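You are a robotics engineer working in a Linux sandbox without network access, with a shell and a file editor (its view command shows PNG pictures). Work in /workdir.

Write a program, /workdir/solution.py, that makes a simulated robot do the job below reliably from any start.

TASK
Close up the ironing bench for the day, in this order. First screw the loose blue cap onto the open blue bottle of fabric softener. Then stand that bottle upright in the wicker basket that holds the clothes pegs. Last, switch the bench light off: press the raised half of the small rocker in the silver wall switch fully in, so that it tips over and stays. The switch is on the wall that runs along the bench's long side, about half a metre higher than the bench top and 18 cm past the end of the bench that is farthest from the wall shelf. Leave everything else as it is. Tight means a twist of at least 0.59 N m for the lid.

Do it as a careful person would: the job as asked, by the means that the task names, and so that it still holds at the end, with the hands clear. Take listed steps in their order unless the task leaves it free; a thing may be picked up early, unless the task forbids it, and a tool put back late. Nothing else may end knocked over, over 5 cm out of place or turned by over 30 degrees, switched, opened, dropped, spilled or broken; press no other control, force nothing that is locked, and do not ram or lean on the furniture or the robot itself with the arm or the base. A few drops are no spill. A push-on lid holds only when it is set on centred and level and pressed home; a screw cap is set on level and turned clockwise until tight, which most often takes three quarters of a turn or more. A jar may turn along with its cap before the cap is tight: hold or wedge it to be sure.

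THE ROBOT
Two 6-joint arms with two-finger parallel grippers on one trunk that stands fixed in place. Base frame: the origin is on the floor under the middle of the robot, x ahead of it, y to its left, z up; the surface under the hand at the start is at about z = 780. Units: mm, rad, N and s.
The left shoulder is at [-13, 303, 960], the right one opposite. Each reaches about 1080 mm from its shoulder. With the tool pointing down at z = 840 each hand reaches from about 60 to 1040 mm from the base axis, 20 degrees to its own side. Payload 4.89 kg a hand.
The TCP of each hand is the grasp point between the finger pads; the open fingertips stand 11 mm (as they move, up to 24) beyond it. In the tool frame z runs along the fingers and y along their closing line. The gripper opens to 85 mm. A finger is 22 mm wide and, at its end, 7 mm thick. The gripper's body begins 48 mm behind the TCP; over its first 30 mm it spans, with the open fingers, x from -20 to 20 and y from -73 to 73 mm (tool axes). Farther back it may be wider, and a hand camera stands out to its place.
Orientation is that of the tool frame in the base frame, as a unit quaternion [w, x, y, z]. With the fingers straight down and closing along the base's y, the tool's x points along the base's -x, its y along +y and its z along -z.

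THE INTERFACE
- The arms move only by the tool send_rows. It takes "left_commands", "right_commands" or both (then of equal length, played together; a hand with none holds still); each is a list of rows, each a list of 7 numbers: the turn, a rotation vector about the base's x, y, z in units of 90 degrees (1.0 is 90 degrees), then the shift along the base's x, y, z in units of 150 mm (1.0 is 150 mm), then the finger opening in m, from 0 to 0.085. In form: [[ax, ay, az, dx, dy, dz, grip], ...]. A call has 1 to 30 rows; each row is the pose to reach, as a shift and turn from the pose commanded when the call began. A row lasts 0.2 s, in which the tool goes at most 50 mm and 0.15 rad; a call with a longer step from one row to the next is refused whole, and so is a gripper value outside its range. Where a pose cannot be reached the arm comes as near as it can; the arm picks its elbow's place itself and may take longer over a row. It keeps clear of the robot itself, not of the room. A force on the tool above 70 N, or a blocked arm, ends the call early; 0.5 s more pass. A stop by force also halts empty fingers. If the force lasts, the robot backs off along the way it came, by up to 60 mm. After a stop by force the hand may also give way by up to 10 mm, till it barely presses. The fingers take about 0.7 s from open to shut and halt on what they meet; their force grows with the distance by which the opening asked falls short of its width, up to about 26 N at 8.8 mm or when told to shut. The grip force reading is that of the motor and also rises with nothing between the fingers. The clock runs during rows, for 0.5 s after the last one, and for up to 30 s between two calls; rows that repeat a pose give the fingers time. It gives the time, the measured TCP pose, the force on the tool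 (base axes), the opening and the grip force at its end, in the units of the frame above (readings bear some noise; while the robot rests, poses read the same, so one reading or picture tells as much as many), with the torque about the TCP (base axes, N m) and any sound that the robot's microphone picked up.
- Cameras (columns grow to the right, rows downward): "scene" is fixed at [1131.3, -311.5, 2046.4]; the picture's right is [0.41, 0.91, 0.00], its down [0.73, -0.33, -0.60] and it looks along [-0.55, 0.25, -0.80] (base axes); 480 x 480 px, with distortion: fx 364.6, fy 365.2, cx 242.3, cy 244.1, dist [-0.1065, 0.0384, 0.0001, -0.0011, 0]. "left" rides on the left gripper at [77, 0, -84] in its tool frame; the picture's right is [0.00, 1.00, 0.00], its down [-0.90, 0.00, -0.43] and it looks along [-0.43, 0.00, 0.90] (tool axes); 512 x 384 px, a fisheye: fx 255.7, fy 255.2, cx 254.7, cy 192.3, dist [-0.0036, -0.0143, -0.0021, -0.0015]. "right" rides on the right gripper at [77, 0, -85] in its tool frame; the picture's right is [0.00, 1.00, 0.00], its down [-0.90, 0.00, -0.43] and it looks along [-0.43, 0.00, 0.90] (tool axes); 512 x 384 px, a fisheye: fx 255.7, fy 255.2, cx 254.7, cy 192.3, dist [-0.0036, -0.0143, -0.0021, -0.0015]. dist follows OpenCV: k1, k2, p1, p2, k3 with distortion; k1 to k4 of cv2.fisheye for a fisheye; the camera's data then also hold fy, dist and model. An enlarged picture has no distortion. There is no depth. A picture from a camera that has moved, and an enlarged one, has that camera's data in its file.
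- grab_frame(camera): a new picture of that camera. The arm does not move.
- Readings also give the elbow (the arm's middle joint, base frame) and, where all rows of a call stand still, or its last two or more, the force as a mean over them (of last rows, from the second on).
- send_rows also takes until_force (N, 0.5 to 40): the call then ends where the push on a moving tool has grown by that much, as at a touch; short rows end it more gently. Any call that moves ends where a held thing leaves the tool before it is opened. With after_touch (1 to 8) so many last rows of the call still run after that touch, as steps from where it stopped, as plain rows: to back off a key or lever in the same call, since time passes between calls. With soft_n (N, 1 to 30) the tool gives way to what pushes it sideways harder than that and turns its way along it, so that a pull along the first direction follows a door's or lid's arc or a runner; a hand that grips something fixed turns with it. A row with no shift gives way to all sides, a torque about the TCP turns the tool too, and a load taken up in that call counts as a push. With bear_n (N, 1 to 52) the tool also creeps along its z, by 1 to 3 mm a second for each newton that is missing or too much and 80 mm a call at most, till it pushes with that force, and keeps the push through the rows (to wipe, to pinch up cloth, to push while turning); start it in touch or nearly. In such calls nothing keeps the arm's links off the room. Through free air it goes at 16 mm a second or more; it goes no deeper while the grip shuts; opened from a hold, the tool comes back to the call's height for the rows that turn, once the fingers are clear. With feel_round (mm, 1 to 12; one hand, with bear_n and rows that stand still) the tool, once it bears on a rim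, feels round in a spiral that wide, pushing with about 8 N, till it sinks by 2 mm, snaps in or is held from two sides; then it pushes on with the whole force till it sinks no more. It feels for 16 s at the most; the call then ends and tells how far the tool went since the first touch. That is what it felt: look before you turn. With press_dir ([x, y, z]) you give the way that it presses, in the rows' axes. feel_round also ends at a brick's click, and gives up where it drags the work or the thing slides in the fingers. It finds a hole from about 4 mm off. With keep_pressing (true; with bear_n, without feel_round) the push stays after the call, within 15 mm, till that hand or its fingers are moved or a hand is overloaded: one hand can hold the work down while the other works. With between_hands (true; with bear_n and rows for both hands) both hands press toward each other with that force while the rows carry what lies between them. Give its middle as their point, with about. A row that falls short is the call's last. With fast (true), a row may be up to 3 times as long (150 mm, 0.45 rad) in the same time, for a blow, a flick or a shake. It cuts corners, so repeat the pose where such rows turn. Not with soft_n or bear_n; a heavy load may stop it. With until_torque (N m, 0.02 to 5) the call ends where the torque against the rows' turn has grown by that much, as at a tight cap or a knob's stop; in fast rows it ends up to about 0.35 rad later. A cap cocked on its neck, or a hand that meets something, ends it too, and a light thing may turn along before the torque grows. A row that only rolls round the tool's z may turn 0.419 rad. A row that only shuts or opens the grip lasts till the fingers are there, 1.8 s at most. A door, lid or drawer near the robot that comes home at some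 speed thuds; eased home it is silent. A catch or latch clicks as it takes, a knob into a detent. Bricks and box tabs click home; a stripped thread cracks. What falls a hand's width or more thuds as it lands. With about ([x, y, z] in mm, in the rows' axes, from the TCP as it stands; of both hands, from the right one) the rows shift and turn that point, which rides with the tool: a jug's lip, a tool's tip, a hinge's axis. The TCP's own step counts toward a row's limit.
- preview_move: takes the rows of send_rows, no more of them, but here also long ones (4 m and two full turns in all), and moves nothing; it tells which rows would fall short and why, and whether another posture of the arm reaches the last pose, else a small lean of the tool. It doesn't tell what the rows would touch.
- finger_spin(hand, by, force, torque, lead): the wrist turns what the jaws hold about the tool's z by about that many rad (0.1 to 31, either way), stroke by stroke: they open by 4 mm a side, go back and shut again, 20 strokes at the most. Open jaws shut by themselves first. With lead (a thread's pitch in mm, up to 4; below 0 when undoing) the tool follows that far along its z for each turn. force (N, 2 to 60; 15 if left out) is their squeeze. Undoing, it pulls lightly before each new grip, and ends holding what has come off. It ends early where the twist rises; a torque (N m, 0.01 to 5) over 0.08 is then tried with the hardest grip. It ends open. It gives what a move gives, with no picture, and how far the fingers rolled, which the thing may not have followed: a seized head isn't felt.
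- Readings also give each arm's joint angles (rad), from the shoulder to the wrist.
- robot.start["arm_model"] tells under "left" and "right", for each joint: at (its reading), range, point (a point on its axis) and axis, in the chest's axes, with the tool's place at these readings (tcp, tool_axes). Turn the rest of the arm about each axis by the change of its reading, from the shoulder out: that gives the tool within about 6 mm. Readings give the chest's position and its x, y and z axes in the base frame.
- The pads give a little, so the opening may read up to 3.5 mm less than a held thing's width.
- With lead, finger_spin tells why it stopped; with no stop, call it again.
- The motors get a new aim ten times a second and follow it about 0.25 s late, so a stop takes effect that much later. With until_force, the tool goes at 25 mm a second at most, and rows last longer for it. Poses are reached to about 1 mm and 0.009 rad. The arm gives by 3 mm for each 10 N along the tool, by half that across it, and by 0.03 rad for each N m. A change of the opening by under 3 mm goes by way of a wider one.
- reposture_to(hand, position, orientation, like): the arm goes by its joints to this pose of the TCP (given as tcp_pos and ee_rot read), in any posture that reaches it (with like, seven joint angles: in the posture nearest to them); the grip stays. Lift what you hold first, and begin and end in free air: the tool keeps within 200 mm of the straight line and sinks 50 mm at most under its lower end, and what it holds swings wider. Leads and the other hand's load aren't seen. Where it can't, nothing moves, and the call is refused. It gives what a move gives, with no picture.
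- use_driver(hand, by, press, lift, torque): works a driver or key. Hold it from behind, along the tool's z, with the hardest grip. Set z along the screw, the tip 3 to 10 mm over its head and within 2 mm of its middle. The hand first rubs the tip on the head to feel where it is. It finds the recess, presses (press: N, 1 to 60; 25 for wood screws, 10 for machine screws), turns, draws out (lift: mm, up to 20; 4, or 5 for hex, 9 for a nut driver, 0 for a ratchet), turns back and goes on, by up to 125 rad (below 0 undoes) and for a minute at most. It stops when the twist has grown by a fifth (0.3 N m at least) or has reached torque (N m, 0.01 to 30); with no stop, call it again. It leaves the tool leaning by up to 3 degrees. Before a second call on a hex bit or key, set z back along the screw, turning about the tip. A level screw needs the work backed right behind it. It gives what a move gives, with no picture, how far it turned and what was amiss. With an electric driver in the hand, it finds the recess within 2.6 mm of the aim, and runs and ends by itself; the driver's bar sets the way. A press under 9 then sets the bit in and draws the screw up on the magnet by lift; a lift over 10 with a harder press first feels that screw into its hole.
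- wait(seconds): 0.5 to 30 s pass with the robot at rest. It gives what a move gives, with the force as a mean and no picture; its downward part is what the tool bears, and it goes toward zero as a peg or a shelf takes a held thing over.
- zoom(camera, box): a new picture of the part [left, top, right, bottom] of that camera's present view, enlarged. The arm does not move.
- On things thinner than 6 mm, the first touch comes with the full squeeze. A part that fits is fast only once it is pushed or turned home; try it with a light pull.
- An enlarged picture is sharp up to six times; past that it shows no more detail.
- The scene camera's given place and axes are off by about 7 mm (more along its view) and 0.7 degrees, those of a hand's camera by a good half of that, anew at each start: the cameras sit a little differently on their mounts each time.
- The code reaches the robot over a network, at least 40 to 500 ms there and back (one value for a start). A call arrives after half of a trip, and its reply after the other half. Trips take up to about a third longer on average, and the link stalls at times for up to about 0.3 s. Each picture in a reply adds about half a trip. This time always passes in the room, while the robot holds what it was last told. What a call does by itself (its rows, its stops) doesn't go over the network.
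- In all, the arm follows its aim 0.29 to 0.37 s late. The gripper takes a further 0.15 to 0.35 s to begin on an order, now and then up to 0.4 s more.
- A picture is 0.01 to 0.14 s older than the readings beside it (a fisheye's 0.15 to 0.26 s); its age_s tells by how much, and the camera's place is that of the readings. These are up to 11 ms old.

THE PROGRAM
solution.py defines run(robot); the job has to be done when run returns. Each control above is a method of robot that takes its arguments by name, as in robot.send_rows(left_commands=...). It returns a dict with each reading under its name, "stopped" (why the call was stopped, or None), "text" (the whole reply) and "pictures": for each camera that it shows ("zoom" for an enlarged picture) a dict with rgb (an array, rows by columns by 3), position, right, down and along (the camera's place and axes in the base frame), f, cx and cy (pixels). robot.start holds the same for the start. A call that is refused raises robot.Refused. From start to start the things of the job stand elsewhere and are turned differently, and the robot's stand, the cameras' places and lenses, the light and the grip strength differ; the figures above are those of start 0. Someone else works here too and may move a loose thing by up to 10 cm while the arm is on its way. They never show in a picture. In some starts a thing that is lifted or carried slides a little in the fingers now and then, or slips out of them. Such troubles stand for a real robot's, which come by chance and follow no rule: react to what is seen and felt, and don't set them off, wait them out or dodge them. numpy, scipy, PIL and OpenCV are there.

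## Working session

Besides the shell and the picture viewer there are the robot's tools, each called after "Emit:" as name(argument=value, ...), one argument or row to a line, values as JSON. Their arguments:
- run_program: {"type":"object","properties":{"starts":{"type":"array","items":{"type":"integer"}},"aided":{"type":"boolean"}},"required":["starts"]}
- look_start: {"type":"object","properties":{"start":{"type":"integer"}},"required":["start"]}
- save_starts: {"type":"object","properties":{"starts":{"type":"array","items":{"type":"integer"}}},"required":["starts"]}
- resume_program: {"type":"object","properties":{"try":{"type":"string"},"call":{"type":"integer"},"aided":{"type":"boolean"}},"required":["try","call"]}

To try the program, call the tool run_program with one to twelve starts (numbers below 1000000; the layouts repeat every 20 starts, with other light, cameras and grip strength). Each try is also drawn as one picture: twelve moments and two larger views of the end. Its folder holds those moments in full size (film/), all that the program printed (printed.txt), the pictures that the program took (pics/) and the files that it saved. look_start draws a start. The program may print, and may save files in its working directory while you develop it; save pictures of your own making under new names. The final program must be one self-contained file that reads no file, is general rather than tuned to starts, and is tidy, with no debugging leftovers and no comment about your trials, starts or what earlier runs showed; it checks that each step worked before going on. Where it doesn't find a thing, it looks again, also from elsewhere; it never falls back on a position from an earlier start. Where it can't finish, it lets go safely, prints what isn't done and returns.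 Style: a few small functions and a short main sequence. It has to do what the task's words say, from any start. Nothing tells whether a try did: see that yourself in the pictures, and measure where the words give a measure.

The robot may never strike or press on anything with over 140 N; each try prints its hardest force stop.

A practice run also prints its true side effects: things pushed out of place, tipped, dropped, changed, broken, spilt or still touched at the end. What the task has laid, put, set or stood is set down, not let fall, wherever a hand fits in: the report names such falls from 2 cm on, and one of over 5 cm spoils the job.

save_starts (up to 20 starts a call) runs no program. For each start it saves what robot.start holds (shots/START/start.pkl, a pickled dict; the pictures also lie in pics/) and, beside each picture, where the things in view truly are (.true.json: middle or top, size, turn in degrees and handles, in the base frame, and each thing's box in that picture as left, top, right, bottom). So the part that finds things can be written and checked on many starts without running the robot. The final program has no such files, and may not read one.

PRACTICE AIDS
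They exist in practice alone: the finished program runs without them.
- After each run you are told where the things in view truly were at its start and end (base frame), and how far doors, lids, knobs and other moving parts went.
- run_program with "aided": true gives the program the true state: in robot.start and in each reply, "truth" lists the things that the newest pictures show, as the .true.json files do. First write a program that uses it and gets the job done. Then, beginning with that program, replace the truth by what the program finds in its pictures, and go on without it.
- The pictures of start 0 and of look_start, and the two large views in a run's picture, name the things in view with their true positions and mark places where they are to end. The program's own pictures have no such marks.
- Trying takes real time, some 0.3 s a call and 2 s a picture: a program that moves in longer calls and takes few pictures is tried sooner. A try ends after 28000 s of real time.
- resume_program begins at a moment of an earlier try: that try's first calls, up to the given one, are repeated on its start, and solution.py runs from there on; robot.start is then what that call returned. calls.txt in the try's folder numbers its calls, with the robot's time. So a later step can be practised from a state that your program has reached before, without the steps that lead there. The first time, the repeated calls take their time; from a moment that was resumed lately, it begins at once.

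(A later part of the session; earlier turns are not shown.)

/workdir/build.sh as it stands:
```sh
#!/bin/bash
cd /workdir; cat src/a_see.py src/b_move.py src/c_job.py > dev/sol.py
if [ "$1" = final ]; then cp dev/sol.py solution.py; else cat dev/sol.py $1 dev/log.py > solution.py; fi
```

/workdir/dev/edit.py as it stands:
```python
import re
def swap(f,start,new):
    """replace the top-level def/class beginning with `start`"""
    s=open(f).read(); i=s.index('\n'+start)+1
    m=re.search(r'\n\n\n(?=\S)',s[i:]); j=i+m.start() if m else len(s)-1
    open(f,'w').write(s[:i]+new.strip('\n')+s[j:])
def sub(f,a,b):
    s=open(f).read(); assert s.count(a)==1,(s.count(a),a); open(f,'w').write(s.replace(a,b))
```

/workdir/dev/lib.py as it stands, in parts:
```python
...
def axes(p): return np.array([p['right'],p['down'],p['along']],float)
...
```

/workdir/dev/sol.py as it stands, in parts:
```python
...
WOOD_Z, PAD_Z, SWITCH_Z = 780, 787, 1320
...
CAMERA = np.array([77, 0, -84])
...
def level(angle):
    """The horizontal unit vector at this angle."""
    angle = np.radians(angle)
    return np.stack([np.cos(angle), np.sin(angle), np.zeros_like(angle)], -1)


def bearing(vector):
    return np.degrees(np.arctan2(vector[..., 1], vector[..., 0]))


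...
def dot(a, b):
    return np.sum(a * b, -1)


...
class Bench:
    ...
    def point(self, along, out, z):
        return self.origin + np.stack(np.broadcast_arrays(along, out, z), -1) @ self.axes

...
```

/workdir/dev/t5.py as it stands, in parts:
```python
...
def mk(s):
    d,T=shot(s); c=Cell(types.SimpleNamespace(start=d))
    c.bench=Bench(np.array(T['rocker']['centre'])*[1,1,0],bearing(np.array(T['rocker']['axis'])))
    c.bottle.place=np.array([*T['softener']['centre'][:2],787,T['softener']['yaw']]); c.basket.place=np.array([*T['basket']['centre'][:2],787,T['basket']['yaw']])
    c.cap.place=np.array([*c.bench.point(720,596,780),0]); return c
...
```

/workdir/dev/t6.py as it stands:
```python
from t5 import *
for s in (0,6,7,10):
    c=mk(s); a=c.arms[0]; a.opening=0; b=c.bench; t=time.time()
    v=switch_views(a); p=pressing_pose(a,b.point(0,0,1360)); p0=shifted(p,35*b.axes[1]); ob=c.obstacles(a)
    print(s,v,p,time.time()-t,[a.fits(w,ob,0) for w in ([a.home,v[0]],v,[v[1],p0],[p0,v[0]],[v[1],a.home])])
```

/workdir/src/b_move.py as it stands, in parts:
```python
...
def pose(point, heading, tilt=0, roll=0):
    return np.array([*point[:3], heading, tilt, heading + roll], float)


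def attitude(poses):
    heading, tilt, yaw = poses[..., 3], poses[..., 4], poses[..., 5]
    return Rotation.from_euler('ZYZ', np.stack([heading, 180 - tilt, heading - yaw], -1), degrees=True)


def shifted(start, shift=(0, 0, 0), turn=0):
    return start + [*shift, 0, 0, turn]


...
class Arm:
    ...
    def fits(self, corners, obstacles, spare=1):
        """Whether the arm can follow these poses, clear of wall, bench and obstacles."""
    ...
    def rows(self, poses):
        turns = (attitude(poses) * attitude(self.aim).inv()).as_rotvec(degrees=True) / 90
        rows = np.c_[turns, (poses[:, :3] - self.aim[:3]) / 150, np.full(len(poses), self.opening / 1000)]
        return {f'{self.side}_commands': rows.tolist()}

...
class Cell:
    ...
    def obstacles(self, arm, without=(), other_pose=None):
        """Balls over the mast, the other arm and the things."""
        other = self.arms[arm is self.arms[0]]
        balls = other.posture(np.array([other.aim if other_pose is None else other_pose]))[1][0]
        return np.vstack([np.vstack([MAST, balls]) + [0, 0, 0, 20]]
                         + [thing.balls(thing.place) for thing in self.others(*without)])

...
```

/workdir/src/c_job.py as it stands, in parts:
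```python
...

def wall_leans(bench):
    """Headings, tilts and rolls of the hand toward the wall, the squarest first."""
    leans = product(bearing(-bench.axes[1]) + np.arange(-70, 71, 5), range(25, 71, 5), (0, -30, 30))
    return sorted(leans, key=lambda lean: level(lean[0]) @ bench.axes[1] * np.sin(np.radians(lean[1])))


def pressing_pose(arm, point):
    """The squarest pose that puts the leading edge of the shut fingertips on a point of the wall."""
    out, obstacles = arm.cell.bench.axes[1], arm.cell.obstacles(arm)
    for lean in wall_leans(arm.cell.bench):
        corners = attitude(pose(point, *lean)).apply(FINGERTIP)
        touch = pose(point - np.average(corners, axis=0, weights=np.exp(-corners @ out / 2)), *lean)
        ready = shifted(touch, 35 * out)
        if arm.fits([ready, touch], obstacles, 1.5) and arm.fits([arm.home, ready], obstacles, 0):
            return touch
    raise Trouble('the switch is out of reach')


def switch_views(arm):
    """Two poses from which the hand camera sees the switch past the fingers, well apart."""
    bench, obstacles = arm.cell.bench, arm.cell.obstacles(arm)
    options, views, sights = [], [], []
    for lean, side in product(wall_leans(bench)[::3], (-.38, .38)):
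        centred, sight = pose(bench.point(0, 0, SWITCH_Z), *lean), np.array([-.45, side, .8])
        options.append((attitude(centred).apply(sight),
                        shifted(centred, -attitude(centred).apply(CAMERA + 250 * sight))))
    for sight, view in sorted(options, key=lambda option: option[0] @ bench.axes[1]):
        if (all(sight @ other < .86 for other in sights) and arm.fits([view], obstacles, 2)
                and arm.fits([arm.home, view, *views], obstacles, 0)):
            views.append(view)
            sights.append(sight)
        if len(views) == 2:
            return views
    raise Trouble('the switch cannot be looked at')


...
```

```bash
cd /workdir && cat > /tmp/e.py <<'E'
import sys; sys.path.insert(0,'dev')
from edit import *
f='src/b_move.py'
sub(f,'''        turns = (attitude(poses) * attitude(self.aim).inv()).as_rotvec(degrees=True) / 90
''','''        """Poses as rows from the present aim, with turns that run on past half a circle."""
        quats = np.vstack([[0, 0, 0, 1], (attitude(poses) * attitude(self.aim).inv()).as_quat()])
        quats = quats[1:] * np.cumprod(np.sign(dot(quats[1:], quats[:-1])))[:, None]
        sine = np.linalg.norm(quats[:, :3], axis=1, keepdims=True) + 1e-12
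        turns = quats[:, :3] / sine * np.arctan2(sine, quats[:, 3:]) * 4 / np.pi
''')
E
python /tmp/e.py; ./build.sh; cd dev; cat > t7.py <<'E'
from t5 import *
for s in (7,10):
    c=mk(s); arm=c.arms[0]; arm.opening=0; bench=c.bench; ob=c.obstacles(arm); R=[]
    for h,t,roll,side,d in product(range(20,171,10),range(0,71,10),(0,),(-.6,-.38,.38,.6),(200,260)):
        centred, sight = pose(bench.point(0, 0, SWITCH_Z), h,t,roll), np.array([-.45, side, .8]); sight/=np.linalg.norm(sight)
        v=shifted(centred, -attitude(centred).apply(CAMERA + d * sight)); sg=attitude(centred).apply(sight)
        if arm.fits([v],ob,1.5) and arm.fits([arm.home,v],ob,0): R.append([bearing(sg),np.degrees(np.arcsin(sg[2])),h,t,side*100,d,*v[:3]])
    print(s); print(np.array(sorted(R))[::2])
E
python t7.py
```

```text
7
[[  70.  -54.   30.    0.   38.  260.  144.  608. 1445.]
 [  80.  -54.   40.    0.   38.  260.  163.  613. 1445.]
 [  83.  -46.   50.   10.   38.  200.  171.  645. 1394.]
 [  90.  -54.   50.    0.   38.  260.  180.  620. 1445.]
 [  93.  -47.   40.    0.   60.  260.  199.  587. 1426.]
 [  96.  -40.   50.   10.   60.  200.  204.  633. 1380.]
 [ 103.  -47.   50.    0.   60.  200.  211.  641. 1382.]
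 [ 103.  -46.   70.   10.   38.  200.  193.  664. 1394.]
 [ 106.  -40.   60.   10.   60.  200.  217.  647. 1380.]
 [ 107.  -46.  140.   10.  -38.  200.  101.  639. 1394.]
 [ 110.  -54.   70.    0.   38.  260.  210.  643. 1445.]
 [ 111.  -37.  140.   20.  -38.  200.  111.  631. 1388.]
 [ 113.  -46.   80.   10.   38.  200.  201.  675. 1394.]
 [ 114.  -28.  140.   30.  -38.  200.  119.  624. 1380.]
 [ 115.  -17.  150.   40.  -60.  260.  137.  546. 1382.]
 [ 116.  -40.   70.   10.   60.  260.  247.  622. 1419.]
 [ 116.  -19.  140.   40.  -38.  260.  152.  567. 1390.]
 [ 119.  -37.   90.   20.   38.  200.  207.  676. 1388.]
 [ 119.  -33.  160.   20.  -60.  200.  117.  603. 1376.]
 [ 121.  -33.   80.   20.   60.  200.  233.  670. 1376.]
 [ 121.  -37.  150.   20.  -38.  200.  126.  629. 1388.]
 [ 123.  -25.  160.   30.  -60.  200.  126.  600. 1371.]
 [ 123.  -10.  100.   50.   38.  200.  217.  662. 1359.]
 [ 123.  -47.   70.    0.   60.  260.  254.  638. 1426.]
 [ 124.   -9.   90.   50.   60.  260.  272.  615. 1365.]
 [ 124.  -19.  100.   40.   38.  260.  247.  622. 1390.]
 [ 124.  -28.  150.   30.  -38.  200.  135.  624. 1380.]
 [ 125.  -17.   90.   40.   60.  200.  239.  671. 1364.]
 [ 125.  -17.  160.   40.  -60.  200.  134.  597. 1364.]
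 [ 126.  -28.  100.   30.   38.  200.  214.  679. 1380.]
 [ 126.  -40.   80.   10.   60.  260.  262.  643. 1419.]
 [ 126.  -19.  150.   40.  -38.  260.  177.  573. 1390.]
 [ 127.  -46.  160.   10.  -38.  200.  129.  634. 1394.]
 [ 127.  -25.   90.   30.   60.  200.  239.  680. 1371.]
 [ 129.  -37.  100.   20.   38.  200.  212.  690. 1388.]
 [ 129.  -33.  170.   20.  -60.  200.  137.  603. 1376.]
 [ 130.  -54.  170.    0.  -38.  260.  153.  610. 1445.]
 [ 131.  -33.   90.   20.   60.  260.  272.  651. 1409.]
 [ 131.  -37.  160.   20.  -38.  260.  172.  594. 1424.]
 [ 133.  -25.  170.   30.  -60.  260.  183.  561. 1397.]
 [ 133.  -46.  100.   10.   38.  260.  239.  671. 1436.]
 [ 134.   -9.  100.   50.   60.  200.  247.  684. 1356.]
 [ 134.  -19.  110.   40.   38.  200.  222.  685. 1370.]
 [ 134.  -28.  160.   30.  -38.  200.  151.  626. 1380.]
 [ 135.  -17.  100.   40.   60.  200.  245.  691. 1364.]
 [ 135.  -17.  170.   40.  -60.  200.  154.  600. 1364.]
 [ 136.  -28.  110.   30.   38.  200.  219.  694. 1380.]
 [ 136.  -40.   90.   10.   60.  260.  272.  667. 1419.]
 [ 136.  -19.  160.   40.  -38.  260.  201.  583. 1390.]
 [ 136.   -9.  170.   50.  -60.  260.  204.  558. 1365.]
 [ 137.   -1.  170.   60.  -60.  260.  210.  556. 1347.]
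 [ 137.  -10.  160.   50.  -38.  260.  211.  580. 1369.]
 [ 137.  -25.  100.   30.   60.  260.  284.  662. 1397.]
 [ 141.  -33.  100.   20.   60.  260.  281.  677. 1409.]
 [ 141.  -37.  170.   20.  -38.  260.  193.  603. 1424.]
 [ 144.  -28.  170.   30.  -38.  200.  166.  631. 1380.]
 [ 145.  -17.  110.   40.   60.  260.  295.  678. 1382.]
 [ 146.  -19.  170.   40.  -38.  200.  176.  629. 1370.]
 [ 147.  -10.  170.   50.  -38.  200.  183.  628. 1359.]
 [ 147.  -25.  110.   30.   60.  260.  291.  690. 1397.]
 [ 148.   -1.  170.   60.  -38.  260.  240.  595. 1347.]]
10
[[  73.  -47.   20.    0.   60.  200.  213.  560. 1382.]
 [  83.  -47.   30.    0.   60.  200.  230.  568. 1382.]
 [  83.  -46.   50.   10.   38.  200.  221.  595. 1394.]
 [  93.  -47.   40.    0.   60.  200.  246.  578. 1382.]
 [  93.  -46.   60.   10.   38.  200.  233.  604. 1394.]
 [ 100.  -54.   60.    0.   38.  260.  246.  580. 1445.]
 [ 103.  -47.   50.    0.   60.  260.  270.  551. 1426.]
 [ 103.  -46.   70.   10.   38.  260.  252.  573. 1436.]
 [ 105.  -17.  140.   40.  -60.  260.  158.  498. 1382.]
 [ 106.  -40.   60.   10.   60.  260.  279.  553. 1419.]
 [ 106.  -19.  130.   40.  -38.  260.  176.  515. 1390.]
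 [ 109.  -37.   80.   20.   38.  200.  249.  613. 1388.]
 [ 110.  -54.   70.    0.   38.  260.  260.  593. 1445.]
 [ 111.  -33.   70.   20.   60.  260.  292.  556. 1409.]
 [ 113.  -25.  150.   30.  -60.  200.  156.  553. 1371.]
 [ 113.  -10.   90.   50.   38.  200.  257.  597. 1359.]
 [ 113.  -46.   80.   10.   38.  200.  251.  625. 1394.]
 [ 114.   -9.   80.   50.   60.  260.  303.  542. 1365.]
 [ 114.  -19.   90.   40.   38.  260.  279.  553. 1390.]
 [ 114.  -28.  140.   30.  -38.  260.  191.  526. 1408.]
 [ 115.  -17.   80.   40.   60.  260.  304.  551. 1382.]
 [ 115.  -17.  150.   40.  -60.  260.  187.  496. 1382.]
 [ 116.  -28.   90.   30.   38.  260.  279.  567. 1408.]
 [ 116.  -40.   70.   10.   60.  260.  297.  572. 1419.]
 [ 116.  -19.  140.   40.  -38.  260.  202.  517. 1390.]
 [ 116.    8.  150.   70.  -60.  260.  204.  487. 1328.]
 [ 117.  -46.  150.   10.  -38.  200.  165.  585. 1394.]
 [ 117.  -25.   80.   30.   60.  200.  282.  611. 1371.]
 [ 119.  -37.   90.   20.   38.  200.  257.  626. 1388.]
 [ 119.  -33.  160.   20.  -60.  200.  167.  553. 1376.]
 [ 121.  -33.   80.   20.   60.  200.  283.  620. 1376.]
 [ 121.  -37.  150.   20.  -38.  200.  176.  579. 1388.]
 [ 123.  -25.  160.   30.  -60.  200.  176.  550. 1371.]
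 [ 123.  -10.  100.   50.   38.  200.  267.  612. 1359.]
 [ 123.  -46.   90.   10.   38.  260.  279.  603. 1436.]
 [ 124.  -19.  100.   40.   38.  200.  266.  619. 1370.]
 [ 124.  -40.  170.   10.  -60.  200.  177.  554. 1380.]
 [ 124.  -28.  150.   30.  -38.  200.  185.  574. 1380.]
 [ 125.  -17.   90.   40.   60.  200.  289.  621. 1364.]
 [ 125.  -17.  160.   40.  -60.  200.  184.  547. 1364.]
 [ 126.  -28.  100.   30.   38.  200.  264.  629. 1380.]
 [ 126.  -40.   80.   10.   60.  260.  312.  593. 1419.]
 [ 126.  -19.  150.   40.  -38.  260.  227.  523. 1390.]
 [ 126.   -9.  160.   50.  -60.  260.  225.  497. 1365.]
 [ 127.   -1.  160.   60.  -60.  200.  195.  543. 1347.]
 [ 127.  -46.  160.   10.  -38.  200.  179.  584. 1394.]
 [ 127.  -10.  150.   50.  -38.  200.  200.  565. 1359.]
 [ 127.  -25.   90.   30.   60.  200.  289.  630. 1371.]
 [ 127.    9.  150.   70.  -38.  260.  244.  513. 1325.]
 [ 129.  -37.  100.   20.   38.  200.  262.  640. 1388.]
 [ 129.  -33.  170.   20.  -60.  200.  187.  553. 1376.]
 [ 130.  -54.  170.    0.  -38.  260.  203.  560. 1445.]
 [ 131.  -33.   90.   20.   60.  260.  322.  601. 1409.]
 [ 131.  -37.  160.   20.  -38.  260.  222.  544. 1424.]
 [ 133.  -25.  170.   30.  -60.  260.  233.  511. 1397.]
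 [ 134.   -9.  100.   50.   60.  200.  297.  634. 1356.]
 [ 134.  -19.  110.   40.   38.  260.  312.  594. 1390.]
 [ 134.  -28.  160.   30.  -38.  260.  238.  538. 1408.]
 [ 135.  -17.  100.   40.   60.  260.  336.  600. 1382.]
 [ 135.  -17.  170.   40.  -60.  260.  245.  509. 1382.]
 [ 136.  -28.  110.   30.   38.  260.  307.  607. 1408.]
 [ 136.  -19.  160.   40.  -38.  200.  210.  573. 1370.]
 [ 136.   -9.  170.   50.  -60.  200.  211.  548. 1356.]
 [ 136.    8.  170.   70.  -60.  200.  220.  547. 1336.]
 [ 137.   -1.  170.   60.  -60.  260.  260.  506. 1347.]
 [ 137.  -10.  160.   50.  -38.  200.  218.  570. 1359.]
 [ 137.  -25.  100.   30.   60.  200.  294.  649. 1371.]
 [ 137.    9.  160.   70.  -38.  260.  270.  526. 1325.]
 [ 138.   -1.  160.   60.  -38.  260.  267.  527. 1347.]
 [ 141.  -33.  100.   20.   60.  260.  331.  627. 1409.]
 [ 141.  -37.  170.   20.  -38.  260.  243.  553. 1424.]
 [ 144.  -28.  170.   30.  -38.  200.  216.  581. 1380.]
 [ 145.  -17.  110.   40.   60.  260.  345.  628. 1382.]
 [ 146.  -19.  170.   40.  -38.  200.  226.  579. 1370.]
 [ 147.  -10.  170.   50.  -38.  200.  233.  578. 1359.]
 [ 147.  -25.  110.   30.   60.  260.  341.  640. 1397.]]
```

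```bash
cd /workdir && cat > /tmp/e.py <<'E'
import sys; sys.path.insert(0,'dev')
from edit import *
f='src/c_job.py'
sub(f,"product(wall_leans(bench)[::3], (-.38, .38))","product(wall_leans(bench, [0]), (-.5, .5))")
sub(f,"np.array([-.45, side, .8])","np.array([-.42, side, .76])")
sub(f,"< .86 for","< .9 for")
sub(f,"[arm.home, view, *views]","[arm.home, view]")
sub(f,"def wall_leans(bench):","def wall_leans(bench, rolls):")
sub(f,"range(25, 71, 5), (0, -30, 30))","range(25, 71, 5), rolls)")
sub(f,"in wall_leans(arm.cell.bench):","in wall_leans(arm.cell.bench, [0, -30, 30]):")
sub(f,"key=lambda lean: level(lean[0]) @ bench.axes[1] * np.sin(np.radians(lean[1])))","key=lambda lean: level(lean[0]) @ bench.axes[1] * level(lean[1])[1])")
E
python /tmp/e.py; ./build.sh; cd dev; python t6.py
```

```text
0 [array([ 563.,  230., 1349.,   15.,   60.,   15.]), array([ 473.,  382., 1367.,   50.,   50.,   50.])] [ 614.  360. 1358.   35.   70.   35.] 0.04775047302246094 [np.True_, np.True_, np.True_, np.True_, np.True_]
6 [array([ 598.,  194., 1349.,   15.,   60.,   15.]), array([ 537.,  276., 1398.,   85.,   30.,   85.])] [ 648.  325. 1358.   30.   70.   30.] 0.045240163803100586 [np.True_, np.True_, False, np.True_, np.True_]
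7 [array([ 132.,  561., 1383.,  145.,   40.,  145.]), array([ 280.,  669., 1375.,  110.,   45.,  110.])] [ 139.  690. 1367.  125.   50.  125.] 0.18407011032104492 [np.True_, np.True_, np.True_, np.True_, np.True_]
10 [array([ 159.,  510., 1375.,  135.,   45.,  135.]), array([ 225.,  506., 1339.,  155.,   65.,  155.])] [ 185.  640. 1369.  115.   45.  115.] 0.15477728843688965 [np.True_, np.True_, False, np.True_, np.True_]
```

Emit:
run_program(
  starts=[13,7,10],
  aided=true,
)

```text
start 13: the program crashed; ended at 70 s after 42 calls; force stops 0; side effects: fabric softener is still touched; fabric softener/cap is still touched; picture: runs/011_start13/film.png
truly, at the start (base frame, mm): fabric softener middle [680.0, -260.0, 918.0], turned 143.0 degrees; wicker basket middle [999.0, -274.0, 832.0], turned -135.0 degrees; bench light switch rocker middle [633.0, 378.0, 1343.0], turned to 7.0 degrees (shut -7.0, open 7.0)
truly, at the end (base frame, mm): fabric softener middle [684.0, -267.0, 924.0], turned 143.0 degrees; wicker basket middle [999.0, -274.0, 832.0], turned -135.0 degrees; bench light switch rocker middle [633.0, 378.0, 1343.0], turned to 7.0 degrees (shut -7.0, open 7.0); lid middle [675.0, -263.0, 1072.0], turned 139.0 degrees; clothes peg middle [919.0, -274.0, 800.0], turned -129.0 degrees; clothes peg middle [941.0, -279.0, 800.0], turned -122.0 degrees; clothes peg middle [960.0, -294.0, 800.0], turned -111.0 degrees; clothes peg middle [976.0, -315.0, 800.0], turned -122.0 degrees; clothes peg middle [989.0, -215.0, 800.0], turned -124.0 degrees; clothes peg middle [985.0, -343.0, 800.0], turned -137.0 degrees; clothes peg middle [1004.0, -227.0, 800.0], turned -128.0 degrees; clothes peg middle [1036.0, -276.0, 800.0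], turned -143.0 degrees; clothes peg middle [1052.0, -237.0, 800.0], turned -176.0 degrees; clothes peg middle [1067.0, -279.0, 800.0], turned -143.0 degrees
truly, parts that move: bench light switch rocker turns from -7 (shut) to 7 (open) degrees: 7 at the start, 7 to 7 on the way, 7 at the end
 T [0.01, -0.01, 0.02] w 85.2 0.1 q6 -89
33 40.3 fetch_cap>take>settle>move r [721.7, -551.7, 808.5] F [0.3, 1.0, -0.1] T [-0.02, 0.0, -0.01] w 85.2 0.1 q6 -89
34 42.6 fetch_cap>take>grip r [721.7, -551.7, 808.6] F [-0.3, 0.5, -0.1] T [-0.03, -0.01, -0.01] w 49.1 29.9 q6 -89
      TRUE lid [722.0, -552.0, 798.0] 45.0 0
35 44.3 seat_cap>move r [721.3, -550.0, 868.8] F [0.4, -0.2, -0.3] T [-0.02, -0.01, -0.02] w 49.1 30.2 q6 -89
      TRUE lid [721.0, -550.0, 859.0] 45.0 0
37 47.8 seat_cap>travel>move r [680.8, -261.1, 1099.9] F [0.5, 0.3, 0.5] T [0.03, -0.01, 0.0] w 49.1 30.0 q6 -160
      TRUE fabric softener [684.0, -265.0, 924.0] 143.0 11
      TRUE lid [681.0, -261.0, 1090.0] 140.0 1
38 48.9 seat_cap>settle>move r [680.8, -261.4, 1099.9] F [0.6, -0.8, -0.7] T [0.0, -0.02, 0.01] w 49.1 30.3 q6 -160
      TRUE fabric softener [684.0, -266.0, 924.0] 143.0 11
      TRUE lid [681.0, -262.0, 1090.0] 140.0 1
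39 50.0 seat_cap>settle>move r [680.4, -262.5, 1101.0] F [-0.4, -0.5, -0.1] T [0.0, 0.0, 0.03] w 49.1 30.5 q6 -160
      TRUE lid [681.0, -263.0, 1091.0] 140.0 1
40 51.1 seat_cap>settle>move r [679.5, -261.0, 1101.1] F [-0.3, -0.6, 0.5] T [0.02, 0.02, 0.01] w 49.1 31.0 q6 -160
      TRUE lid [680.0, -261.0, 1091.0] 140.0 1
41 52.8 seat_cap>move r [679.7, -260.6, 1082.7] F [-0.1, 0.6, 1.8] T [-0.02, 0.0, 0.04] w 49.1 29.9 q6 -160 stopped in row 1 (right hand): the force on the tool changed by as much as was asked; the commanded pose now lies on the row's line, as far along as t
      TRUE lid [680.0, -261.0, 1072.0] 140.0 1
42 70.1 seat_cap r [675.2, -263.2, 1082.0] F [2.0, 4.2, 9.7] T [0.29, -0.13, 0.0] w 49.1 30.4 q6 -160 the right tool went since the first touch: [-4.7, -3.0, -0.4]
      TRUE fabric softener [684.0, -267.0, 924.0] 143.0 11
      TRUE lid [675.0, -263.0, 1072.0] 139.0 1
Traceback (most recent call last):
  File "solution.py", line 909, in run
    def run(robot): _run(_Proxy(robot))
                    ~~~~^^^^^^^^^^^^^^^
  File "solution.py", line 875, in run
    step(cell)
    ~~~~^^^^^^
  File "solution.py", line 753, in screw_cap_on
    seat_cap(capper)
    ~~~~~~~~^^^^^^^^
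  File "solution.py", line 726, in seat_cap
    raise Trouble('the cap did not go over the neck')
<run_path>.Trouble: the cap did not go over the neck

start 7: the program crashed; ended at 32 s after 24 calls; force stops 0; side effects: fabric softener is still touched; picture: runs/011_start7/film.png
truly, at the start (base frame, mm): fabric softener middle [674.0, 299.0, 918.0], turned -177.0 degrees; wicker basket middle [638.0, 524.0, 832.0], turned 115.0 degrees; bench light switch rocker middle [130.0, 715.0, 1343.0], turned to 7.0 degrees (shut -7.0, open 7.0)
truly, at the end (base frame, mm): fabric softener middle [674.0, 299.0, 919.0], turned -177.0 degrees; wicker basket middle [638.0, 524.0, 832.0], turned 115.0 degrees; bench light switch rocker middle [130.0, 715.0, 1343.0], turned to 7.0 degrees (shut -7.0, open 7.0); clothes peg middle [655.0, 461.0, 800.0], turned 74.0 degrees; clothes peg middle [611.0, 462.0, 800.0], turned 108.0 degrees; clothes peg middle [623.0, 490.0, 800.0], turned 107.0 degrees; clothes peg middle [680.0, 504.0, 800.0], turned 123.0 degrees; clothes peg middle [697.0, 514.0, 800.0], turned 126.0 degrees; lid middle [850.0, 120.0, 798.0], turned 90.0 degrees; clothes peg middle [607.0, 559.0, 800.0], turned 128.0 degrees; clothes peg middle [632.0, 567.0, 800.0], turned 139.0 degrees; clothes peg middle [578.0, 560.0, 800.0], turned 113.0 degrees; clothes peg middle [652.0, 580.0, 800.0], turned 128.0 degrees; clothes peg middle [665.0, 599.0, 800.0], turned 121.0 degrees
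truly, parts that move: bench light switch rocker turns from -7 (shut) to 7 (open) degrees: 7 at the start, 7 to 7 on the way, 7 at the end
  match_mouth 0.9302756 [674.7 299.4 787.    3.5] 0.0s
18 25.6 hold_bottle>move r [649.3, 299.8, 949.5] F [0.1, 0.0, 0.3] T [0.0, 0.05, -0.03] w 85.1 0.1 q6 30
19 26.8 hold_bottle>settle>move r [649.2, 299.9, 949.7] F [0.4, 0.1, -0.2] T [0.01, 0.0, 0.04] w 85.1 0.0 q6 29
20 28.0 hold_bottle>settle>move r [648.4, 297.6, 948.0] F [0.4, -0.6, 0.3] T [-0.01, -0.02, 0.01] w 85.1 0.1 q6 29
21 30.1 hold_bottle>grip r [648.3, 297.3, 948.1] F [-0.4, -0.8, 0.5] T [0.05, -0.02, -0.01] w 64.5 37.7 q6 29
      TRUE fabric softener [674.0, 299.0, 919.0] -177.0 0
23 31.4 hold_bottle>sight_neck>travel>move l [672.8, 376.0, 1117.4] F [-0.3, 0.4, 0.8] T [-0.02, 0.0, -0.02] w 85.3 0.1 q6 83
24 hold_bottle>sight_neck>close_up>zoom zoom {'camera': 'left', 'box': [174, 4, 332, 156]}
       match_shape 0.87 [673.7 300.2 787.    3. ] 0.1s
       match_mouth 0.9231808 [674.8 299.7 787.    3. ] 0.0s
Traceback (most recent call last):
  File "solution.py", line 909, in run
    def run(robot): _run(_Proxy(robot))
                    ~~~~^^^^^^^^^^^^^^^
  File "solution.py", line 875, in run
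    step(cell)
    ~~~~^^^^^^
  File "solution.py", line 752, in screw_cap_on
    fetch_cap(capper)
    ~~~~~~~~~^^^^^^^^
  File "solution.py", line 710, in fetch_cap
    look_from_near(capper, cap, plan_grasp)
    ~~~~~~~~~~~~~~^^^^^^^^^^^^^^^^^^^^^^^^^
  File "solution.py", line 576, in look_from_near
    before, grasp = thing.place, plan_grasp()
                                 ~~~~~~~~~~^^
  File "solution.py", line 707, in plan_grasp
    carry(capper, cap, nearer)
    ~~~~~^^^^^^^^^^^^^^^^^^^^^
  File "solution.py", line 596, in carry
    look_from_near(arm, thing, lambda: carry_route(arm, thing, goals())[0][0])
    ~~~~~~~~~~~~~~^^^^^^^^^^^^^^^^^^^^^^^^^^^^^^^^^^^^^^^^^^^^^^^^^^^^^^^^^^^^
  File "solution.py", line 576, in look_from_near
    before, grasp = thing.place, plan_grasp()
                                 ~~~~~~~~~~^^
  File "solution.py", line 596, in <lambda>
    look_from_near(arm, thing, lambda: carry_route(arm, thing, goals())[0][0])
                                       ~~~~~~~~~~~^^^^^^^^^^^^^^^^^^^^^
  File "solution.py", line 570, in carry_route
    raise Trouble(f'there is no way to move the {thing.name}')
<run_path>.Trouble: there is no way to move the cap

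start 10: the program crashed; ended at 51 s after 37 calls; force stops 0; side effects: fabric softener is still touched; picture: runs/011_start10/film.png
truly, at the start (base frame, mm): fabric softener middle [919.0, 189.0, 918.0], turned -95.0 degrees; wicker basket middle [839.0, 415.0, 832.0], turned -165.0 degrees; bench light switch rocker middle [180.0, 665.0, 1343.0], turned to 7.0 degrees (shut -7.0, open 7.0)
truly, at the end (base frame, mm): fabric softener middle [761.0, 210.0, 918.0], turned -149.0 degrees; wicker basket middle [839.0, 415.0, 832.0], turned -165.0 degrees; bench light switch rocker middle [180.0, 665.0, 1343.0], turned to 7.0 degrees (shut -7.0, open 7.0); clothes peg middle [793.0, 362.0, 800.0], turned -167.0 degrees; lid middle [900.0, 70.0, 798.0], turned 90.0 degrees; clothes peg middle [799.0, 391.0, 800.0], turned -152.0 degrees; clothes peg middle [795.0, 417.0, 800.0], turned -141.0 degrees; clothes peg middle [870.0, 395.0, 800.0], turned -173.0 degrees; clothes peg middle [786.0, 439.0, 800.0], turned -152.0 degrees; clothes peg middle [770.0, 454.0, 800.0], turned -159.0 degrees; clothes peg middle [904.0, 421.0, 800.0], turned 154.0 degrees; clothes peg middle [866.0, 453.0, 800.0], turned -157.0 degrees; clothes peg middle [859.0, 471.0, 800.0], turned -154.0 degrees
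truly, parts that move: bench light switch rocker turns from -7 (shut) to 7 (open) degrees: 7 at the start, 7 to 7 on the way, 7 at the end
}
       match_shape 0.89 [761.6 210.6 787.  212. ] 0.1s
       match_mouth 0.592461 [759.5 209.7 787.  212. ] 0.0s
31 45.4 hold_bottle>move r [738.2, 195.9, 948.6] F [-0.1, -0.8, -0.3] T [0.0, 0.03, -0.02] w 85.1 0.0 q6 1
32 46.4 hold_bottle>settle>move r [738.2, 195.9, 948.8] F [0.1, 0.1, 0.5] T [0.02, 0.03, 0.03] w 85.1 0.1 q6 1
33 47.5 hold_bottle>settle>move r [739.2, 195.3, 947.7] F [-0.3, -0.6, 0.5] T [0.01, -0.01, -0.01] w 85.1 0.1 q6 0
34 49.5 hold_bottle>grip r [738.9, 195.5, 947.7] F [-0.6, 0.1, 0.3] T [-0.02, 0.02, 0.03] w 64.4 28.9 q6 0
36 50.7 hold_bottle>sight_neck>travel>move l [767.3, 285.9, 1117.3] F [0.5, 0.3, 0.0] T [0.01, -0.04, 0.02] w 84.7 0.1 q6 84
37 hold_bottle>sight_neck>close_up>zoom zoom {'camera': 'left', 'box': [175, 3, 334, 156]}
       match_shape 0.87 [761.8 210.7 787.   32.5] 0.1s
       match_mouth 0.5957167 [759.6 209.6 787.   32.5] 0.0s
Traceback (most recent call last):
  File "solution.py", line 909, in run
    def run(robot): _run(_Proxy(robot))
                    ~~~~^^^^^^^^^^^^^^^
  File "solution.py", line 875, in run
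    step(cell)
    ~~~~^^^^^^
  File "solution.py", line 752, in screw_cap_on
    fetch_cap(capper)
    ~~~~~~~~~^^^^^^^^
  File "solution.py", line 710, in fetch_cap
    look_from_near(capper, cap, plan_grasp)
    ~~~~~~~~~~~~~~^^^^^^^^^^^^^^^^^^^^^^^^^
  File "solution.py", line 576, in look_from_near
    before, grasp = thing.place, plan_grasp()
                                 ~~~~~~~~~~^^
  File "solution.py", line 707, in plan_grasp
    carry(capper, cap, nearer)
    ~~~~~^^^^^^^^^^^^^^^^^^^^^
  File "solution.py", line 596, in carry
    look_from_near(arm, thing, lambda: carry_route(arm, thing, goals())[0][0])
    ~~~~~~~~~~~~~~^^^^^^^^^^^^^^^^^^^^^^^^^^^^^^^^^^^^^^^^^^^^^^^^^^^^^^^^^^^^
  File "solution.py", line 576, in look_from_near
    before, grasp = thing.place, plan_grasp()
                                 ~~~~~~~~~~^^
  File "solution.py", line 596, in <lambda>
    look_from_near(arm, thing, lambda: carry_route(arm, thing, goals())[0][0])
                                       ~~~~~~~~~~~^^^^^^^^^^^^^^^^^^^^^
  File "solution.py", line 570, in carry_route
    raise Trouble(f'there is no way to move the {thing.name}')
<run_path>.Trouble: there is no way to move the cap
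```

```bash
cd /workdir && cut -c1-200 runs/011_start13/printed.txt | head -70; ls runs/011_start13/pics runs/011_start13/film
```

```text
1 find grab_frame {'camera': 'scene'}
      TRUE fabric softener [680.0, -260.0, 918.0] 143.0 0
      TRUE wicker basket [999.0, -274.0, 832.0] -135.0 0
2 find>zoom zoom {'camera': 'scene', 'box': [232, 268, 303, 367]}
       match_shape 0.64 [ 683.2 -268.9  787.   142. ] 0.1s
3 find grab_frame {'camera': 'scene'}
4 find>zoom zoom {'camera': 'scene', 'box': [281, 398, 338, 460]}
       match_shape 0.87 [ 723.2 -561.4  780.     0. ] 0.0s
5 find grab_frame {'camera': 'scene'}
6 find>zoom zoom {'camera': 'scene', 'box': [295, 271, 419, 380]}
       match_shape 0.60 [ 998.7 -291.1  787.    45. ] 0.1s
8 5.6 hold_bottle>sight_neck>travel>move r [684.5, -347.0, 1115.4] F [-0.5, 0.1, 0.1] T [-0.01, -0.03, 0.02] w 85.2 0.0 q6 83
      TRUE lid [721.0, -552.0, 798.0] 45.0 0
9 hold_bottle>sight_neck>close_up>zoom zoom {'camera': 'right', 'box': [175, 1, 335, 155]}
       match_shape 0.85 [ 681.  -257.9  787.   -37. ] 0.1s
       match_mouth 0.62796706 [ 681.1 -259.1  787.   -37. ] 0.0s
11 11.7 hold_bottle>sight_neck>travel>move r [676.8, -182.0, 1117.0] F [0.2, 0.3, -0.2] T [0.03, -0.01, 0.0] w 85.2 0.0 q6 -83
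12 hold_bottle>sight_neck>close_up>zoom zoom {'camera': 'right', 'box': [174, 2, 334, 155]}
       match_shape 0.94 [ 678.9 -264.1  787.   142.5] 0.1s
       match_mouth 0.9231093 [ 679.6 -263.3  787.   142.5] 0.0s
14 15.7 hold_bottle>travel>move l [570.1, -176.3, 1012.6] F [0.2, 0.0, 0.2] T [-0.01, -0.04, -0.01] w 85.0 0.0 q6 1
16 16.8 hold_bottle>sight_neck>travel>move r [676.3, -183.7, 1117.6] F [-0.2, -0.8, -0.6] T [-0.03, 0.01, 0.01] w 85.2 0.1 q6 -83
17 hold_bottle>sight_neck>close_up>zoom zoom {'camera': 'right', 'box': [174, 2, 334, 155]}
       match_shape 0.94 [ 679.6 -261.5  787.   142. ] 0.1s
       match_mouth 0.91430306 [ 680.3 -261.   787.   142. ] 0.0s
18 23.1 hold_bottle>move l [660.8, -245.1, 949.6] F [-0.3, 0.6, 1.5] T [-0.01, 0.02, 0.03] w 85.0 0.0 q6 1
19 24.1 hold_bottle>settle>move l [660.8, -245.1, 949.6] F [-0.1, -0.2, 0.1] T [-0.01, 0.02, 0.04] w 85.0 0.0 q6 1
20 25.2 hold_bottle>settle>move l [659.9, -244.6, 947.7] F [-0.5, 0.5, 1.0] T [0.0, 0.0, 0.04] w 85.0 0.2 q6 1
21 26.3 hold_bottle>settle>move l [659.6, -245.7, 947.7] F [0.4, -0.3, 0.0] T [0.01, -0.03, -0.02] w 85.0 0.1 q6 1
22 28.2 hold_bottle>grip l [659.5, -245.7, 947.8] F [0.1, 0.7, 0.2] T [0.01, 0.0, 0.06] w 64.1 31.1 q6 1
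      TRUE fabric softener [680.0, -261.0, 919.0] 143.0 0
24 29.3 hold_bottle>sight_neck>travel>move r [676.3, -183.7, 1117.5] F [-0.3, -0.5, 0.4] T [-0.01, 0.0, 0.04] w 85.2 0.0 q6 -83
25 hold_bottle>sight_neck>close_up>zoom zoom {'camera': 'right', 'box': [174, 2, 334, 155]}
       match_shape 0.89 [ 679.  -262.3  787.   142.5] 0.1s
       match_mouth 0.9296968 [ 679.8 -261.9  787.   142.5] 0.0s
27 33.4 fetch_cap>look_from_near>travel>move r [753.0, -490.2, 893.7] F [-0.9, 0.2, -0.7] T [-0.01, 0.01, 0.01] w 85.2 0.0 q6 -83
28 fetch_cap>look_from_near>close_up>zoom zoom {'camera': 'right', 'box': [152, 0, 353, 175]}
       match_shape 0.97 [ 721.5 -551.4  780.     0. ] 0.0s
30 34.9 fetch_cap>take>travel>move r [719.9, -551.9, 869.4] F [-0.4, 0.3, 0.0] T [0.0, -0.02, 0.0] w 85.2 0.1 q6 -89
31 38.2 fetch_cap>take>move r [719.8, -552.1, 809.6] F [-0.7, -0.1, 0.8] T [0.01, 0.02, -0.02] w 85.2 0.0 q6 -89
32 39.2 fetch_cap>take>settle>move r [719.9, -552.0, 809.7] F [0.6, -0.2, -0.2] T [0.01, -0.01, 0.02] w 85.2 0.1 q6 -89
33 40.3 fetch_cap>take>settle>move r [721.7, -551.7, 808.5] F [0.3, 1.0, -0.1] T [-0.02, 0.0, -0.01] w 85.2 0.1 q6 -89
34 42.6 fetch_cap>take>grip r [721.7, -551.7, 808.6] F [-0.3, 0.5, -0.1] T [-0.03, -0.01, -0.01] w 49.1 29.9 q6 -89
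      TRUE lid [722.0, -552.0, 798.0] 45.0 0
35 44.3 seat_cap>move r [721.3, -550.0, 868.8] F [0.4, -0.2, -0.3] T [-0.02, -0.01, -0.02] w 49.1 30.2 q6 -89
      TRUE lid [721.0, -550.0, 859.0] 45.0 0
37 47.8 seat_cap>travel>move r [680.8, -261.1, 1099.9] F [0.5, 0.3, 0.5] T [0.03, -0.01, 0.0] w 49.1 30.0 q6 -160
      TRUE fabric softener [684.0, -265.0, 924.0] 143.0 11
      TRUE lid [681.0, -261.0, 1090.0] 140.0 1
38 48.9 seat_cap>settle>move r [680.8, -261.4, 1099.9] F [0.6, -0.8, -0.7] T [0.0, -0.02, 0.01] w 49.1 30.3 q6 -160
      TRUE fabric softener [684.0, -266.0, 924.0] 143.0 11
      TRUE lid [681.0, -262.0, 1090.0] 140.0 1
39 50.0 seat_cap>settle>move r [680.4, -262.5, 1101.0] F [-0.4, -0.5, -0.1] T [0.0, 0.0, 0.03] w 49.1 30.5 q6 -160
      TRUE lid [681.0, -263.0, 1091.0] 140.0 1
40 51.1 seat_cap>settle>move r [679.5, -261.0, 1101.1] F [-0.3, -0.6, 0.5] T [0.02, 0.02, 0.01] w 49.1 31.0 q6 -160
      TRUE lid [680.0, -261.0, 1091.0] 140.0 1
41 52.8 seat_cap>move r [679.7, -260.6, 1082.7] F [-0.1, 0.6, 1.8] T [-0.02, 0.0, 0.04] w 49.1 29.9 q6 -160 stopped in row 1 (right hand): the force on the tool changed by as much as was asked; the co
      TRUE lid [680.0, -261.0, 1072.0] 140.0 1
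42 70.1 seat_cap r [675.2, -263.2, 1082.0] F [2.0, 4.2, 9.7] T [0.29, -0.13, 0.0] w 49.1 30.4 q6 -160 the right tool went since the first touch: [-4.7, -3.0, -0.4]
      TRUE fabric softener [684.0, -267.0, 924.0] 143.0 11
      TRUE lid [675.0, -263.0, 1072.0] 139.0 1
Traceback (most recent call last):
  File "solution.py", line 909, in run
    def run(robot): _run(_Proxy(robot))
                    ~~~~^^^^^^^^^^^^^^^
  File "solution.py", line 875, in run
runs/011_start13/film:
00_0s.png
01_1s.png
02_2s.png
03_12s.png
04_17s.png
05_23s.png
06_28s.png
07_33s.png
08_39s.png
09_50s.png
10_70s.png
11_70s.png

runs/011_start13/pics:
000_left.json
000_left.png
000_right.json
000_right.png
000_scene.json
000_scene.png
001_scene.json
001_scene.png
002_zoom.json
002_zoom.png
003_scene.json
003_scene.png
004_zoom.json
004_zoom.png
005_scene.json
005_scene.png
006_zoom.json
006_zoom.png
009_zoom.json
009_zoom.png
013_zoom.json
013_zoom.png
019_zoom.json
019_zoom.png
029_zoom.json
029_zoom.png
033_zoom.json
033_zoom.png
```

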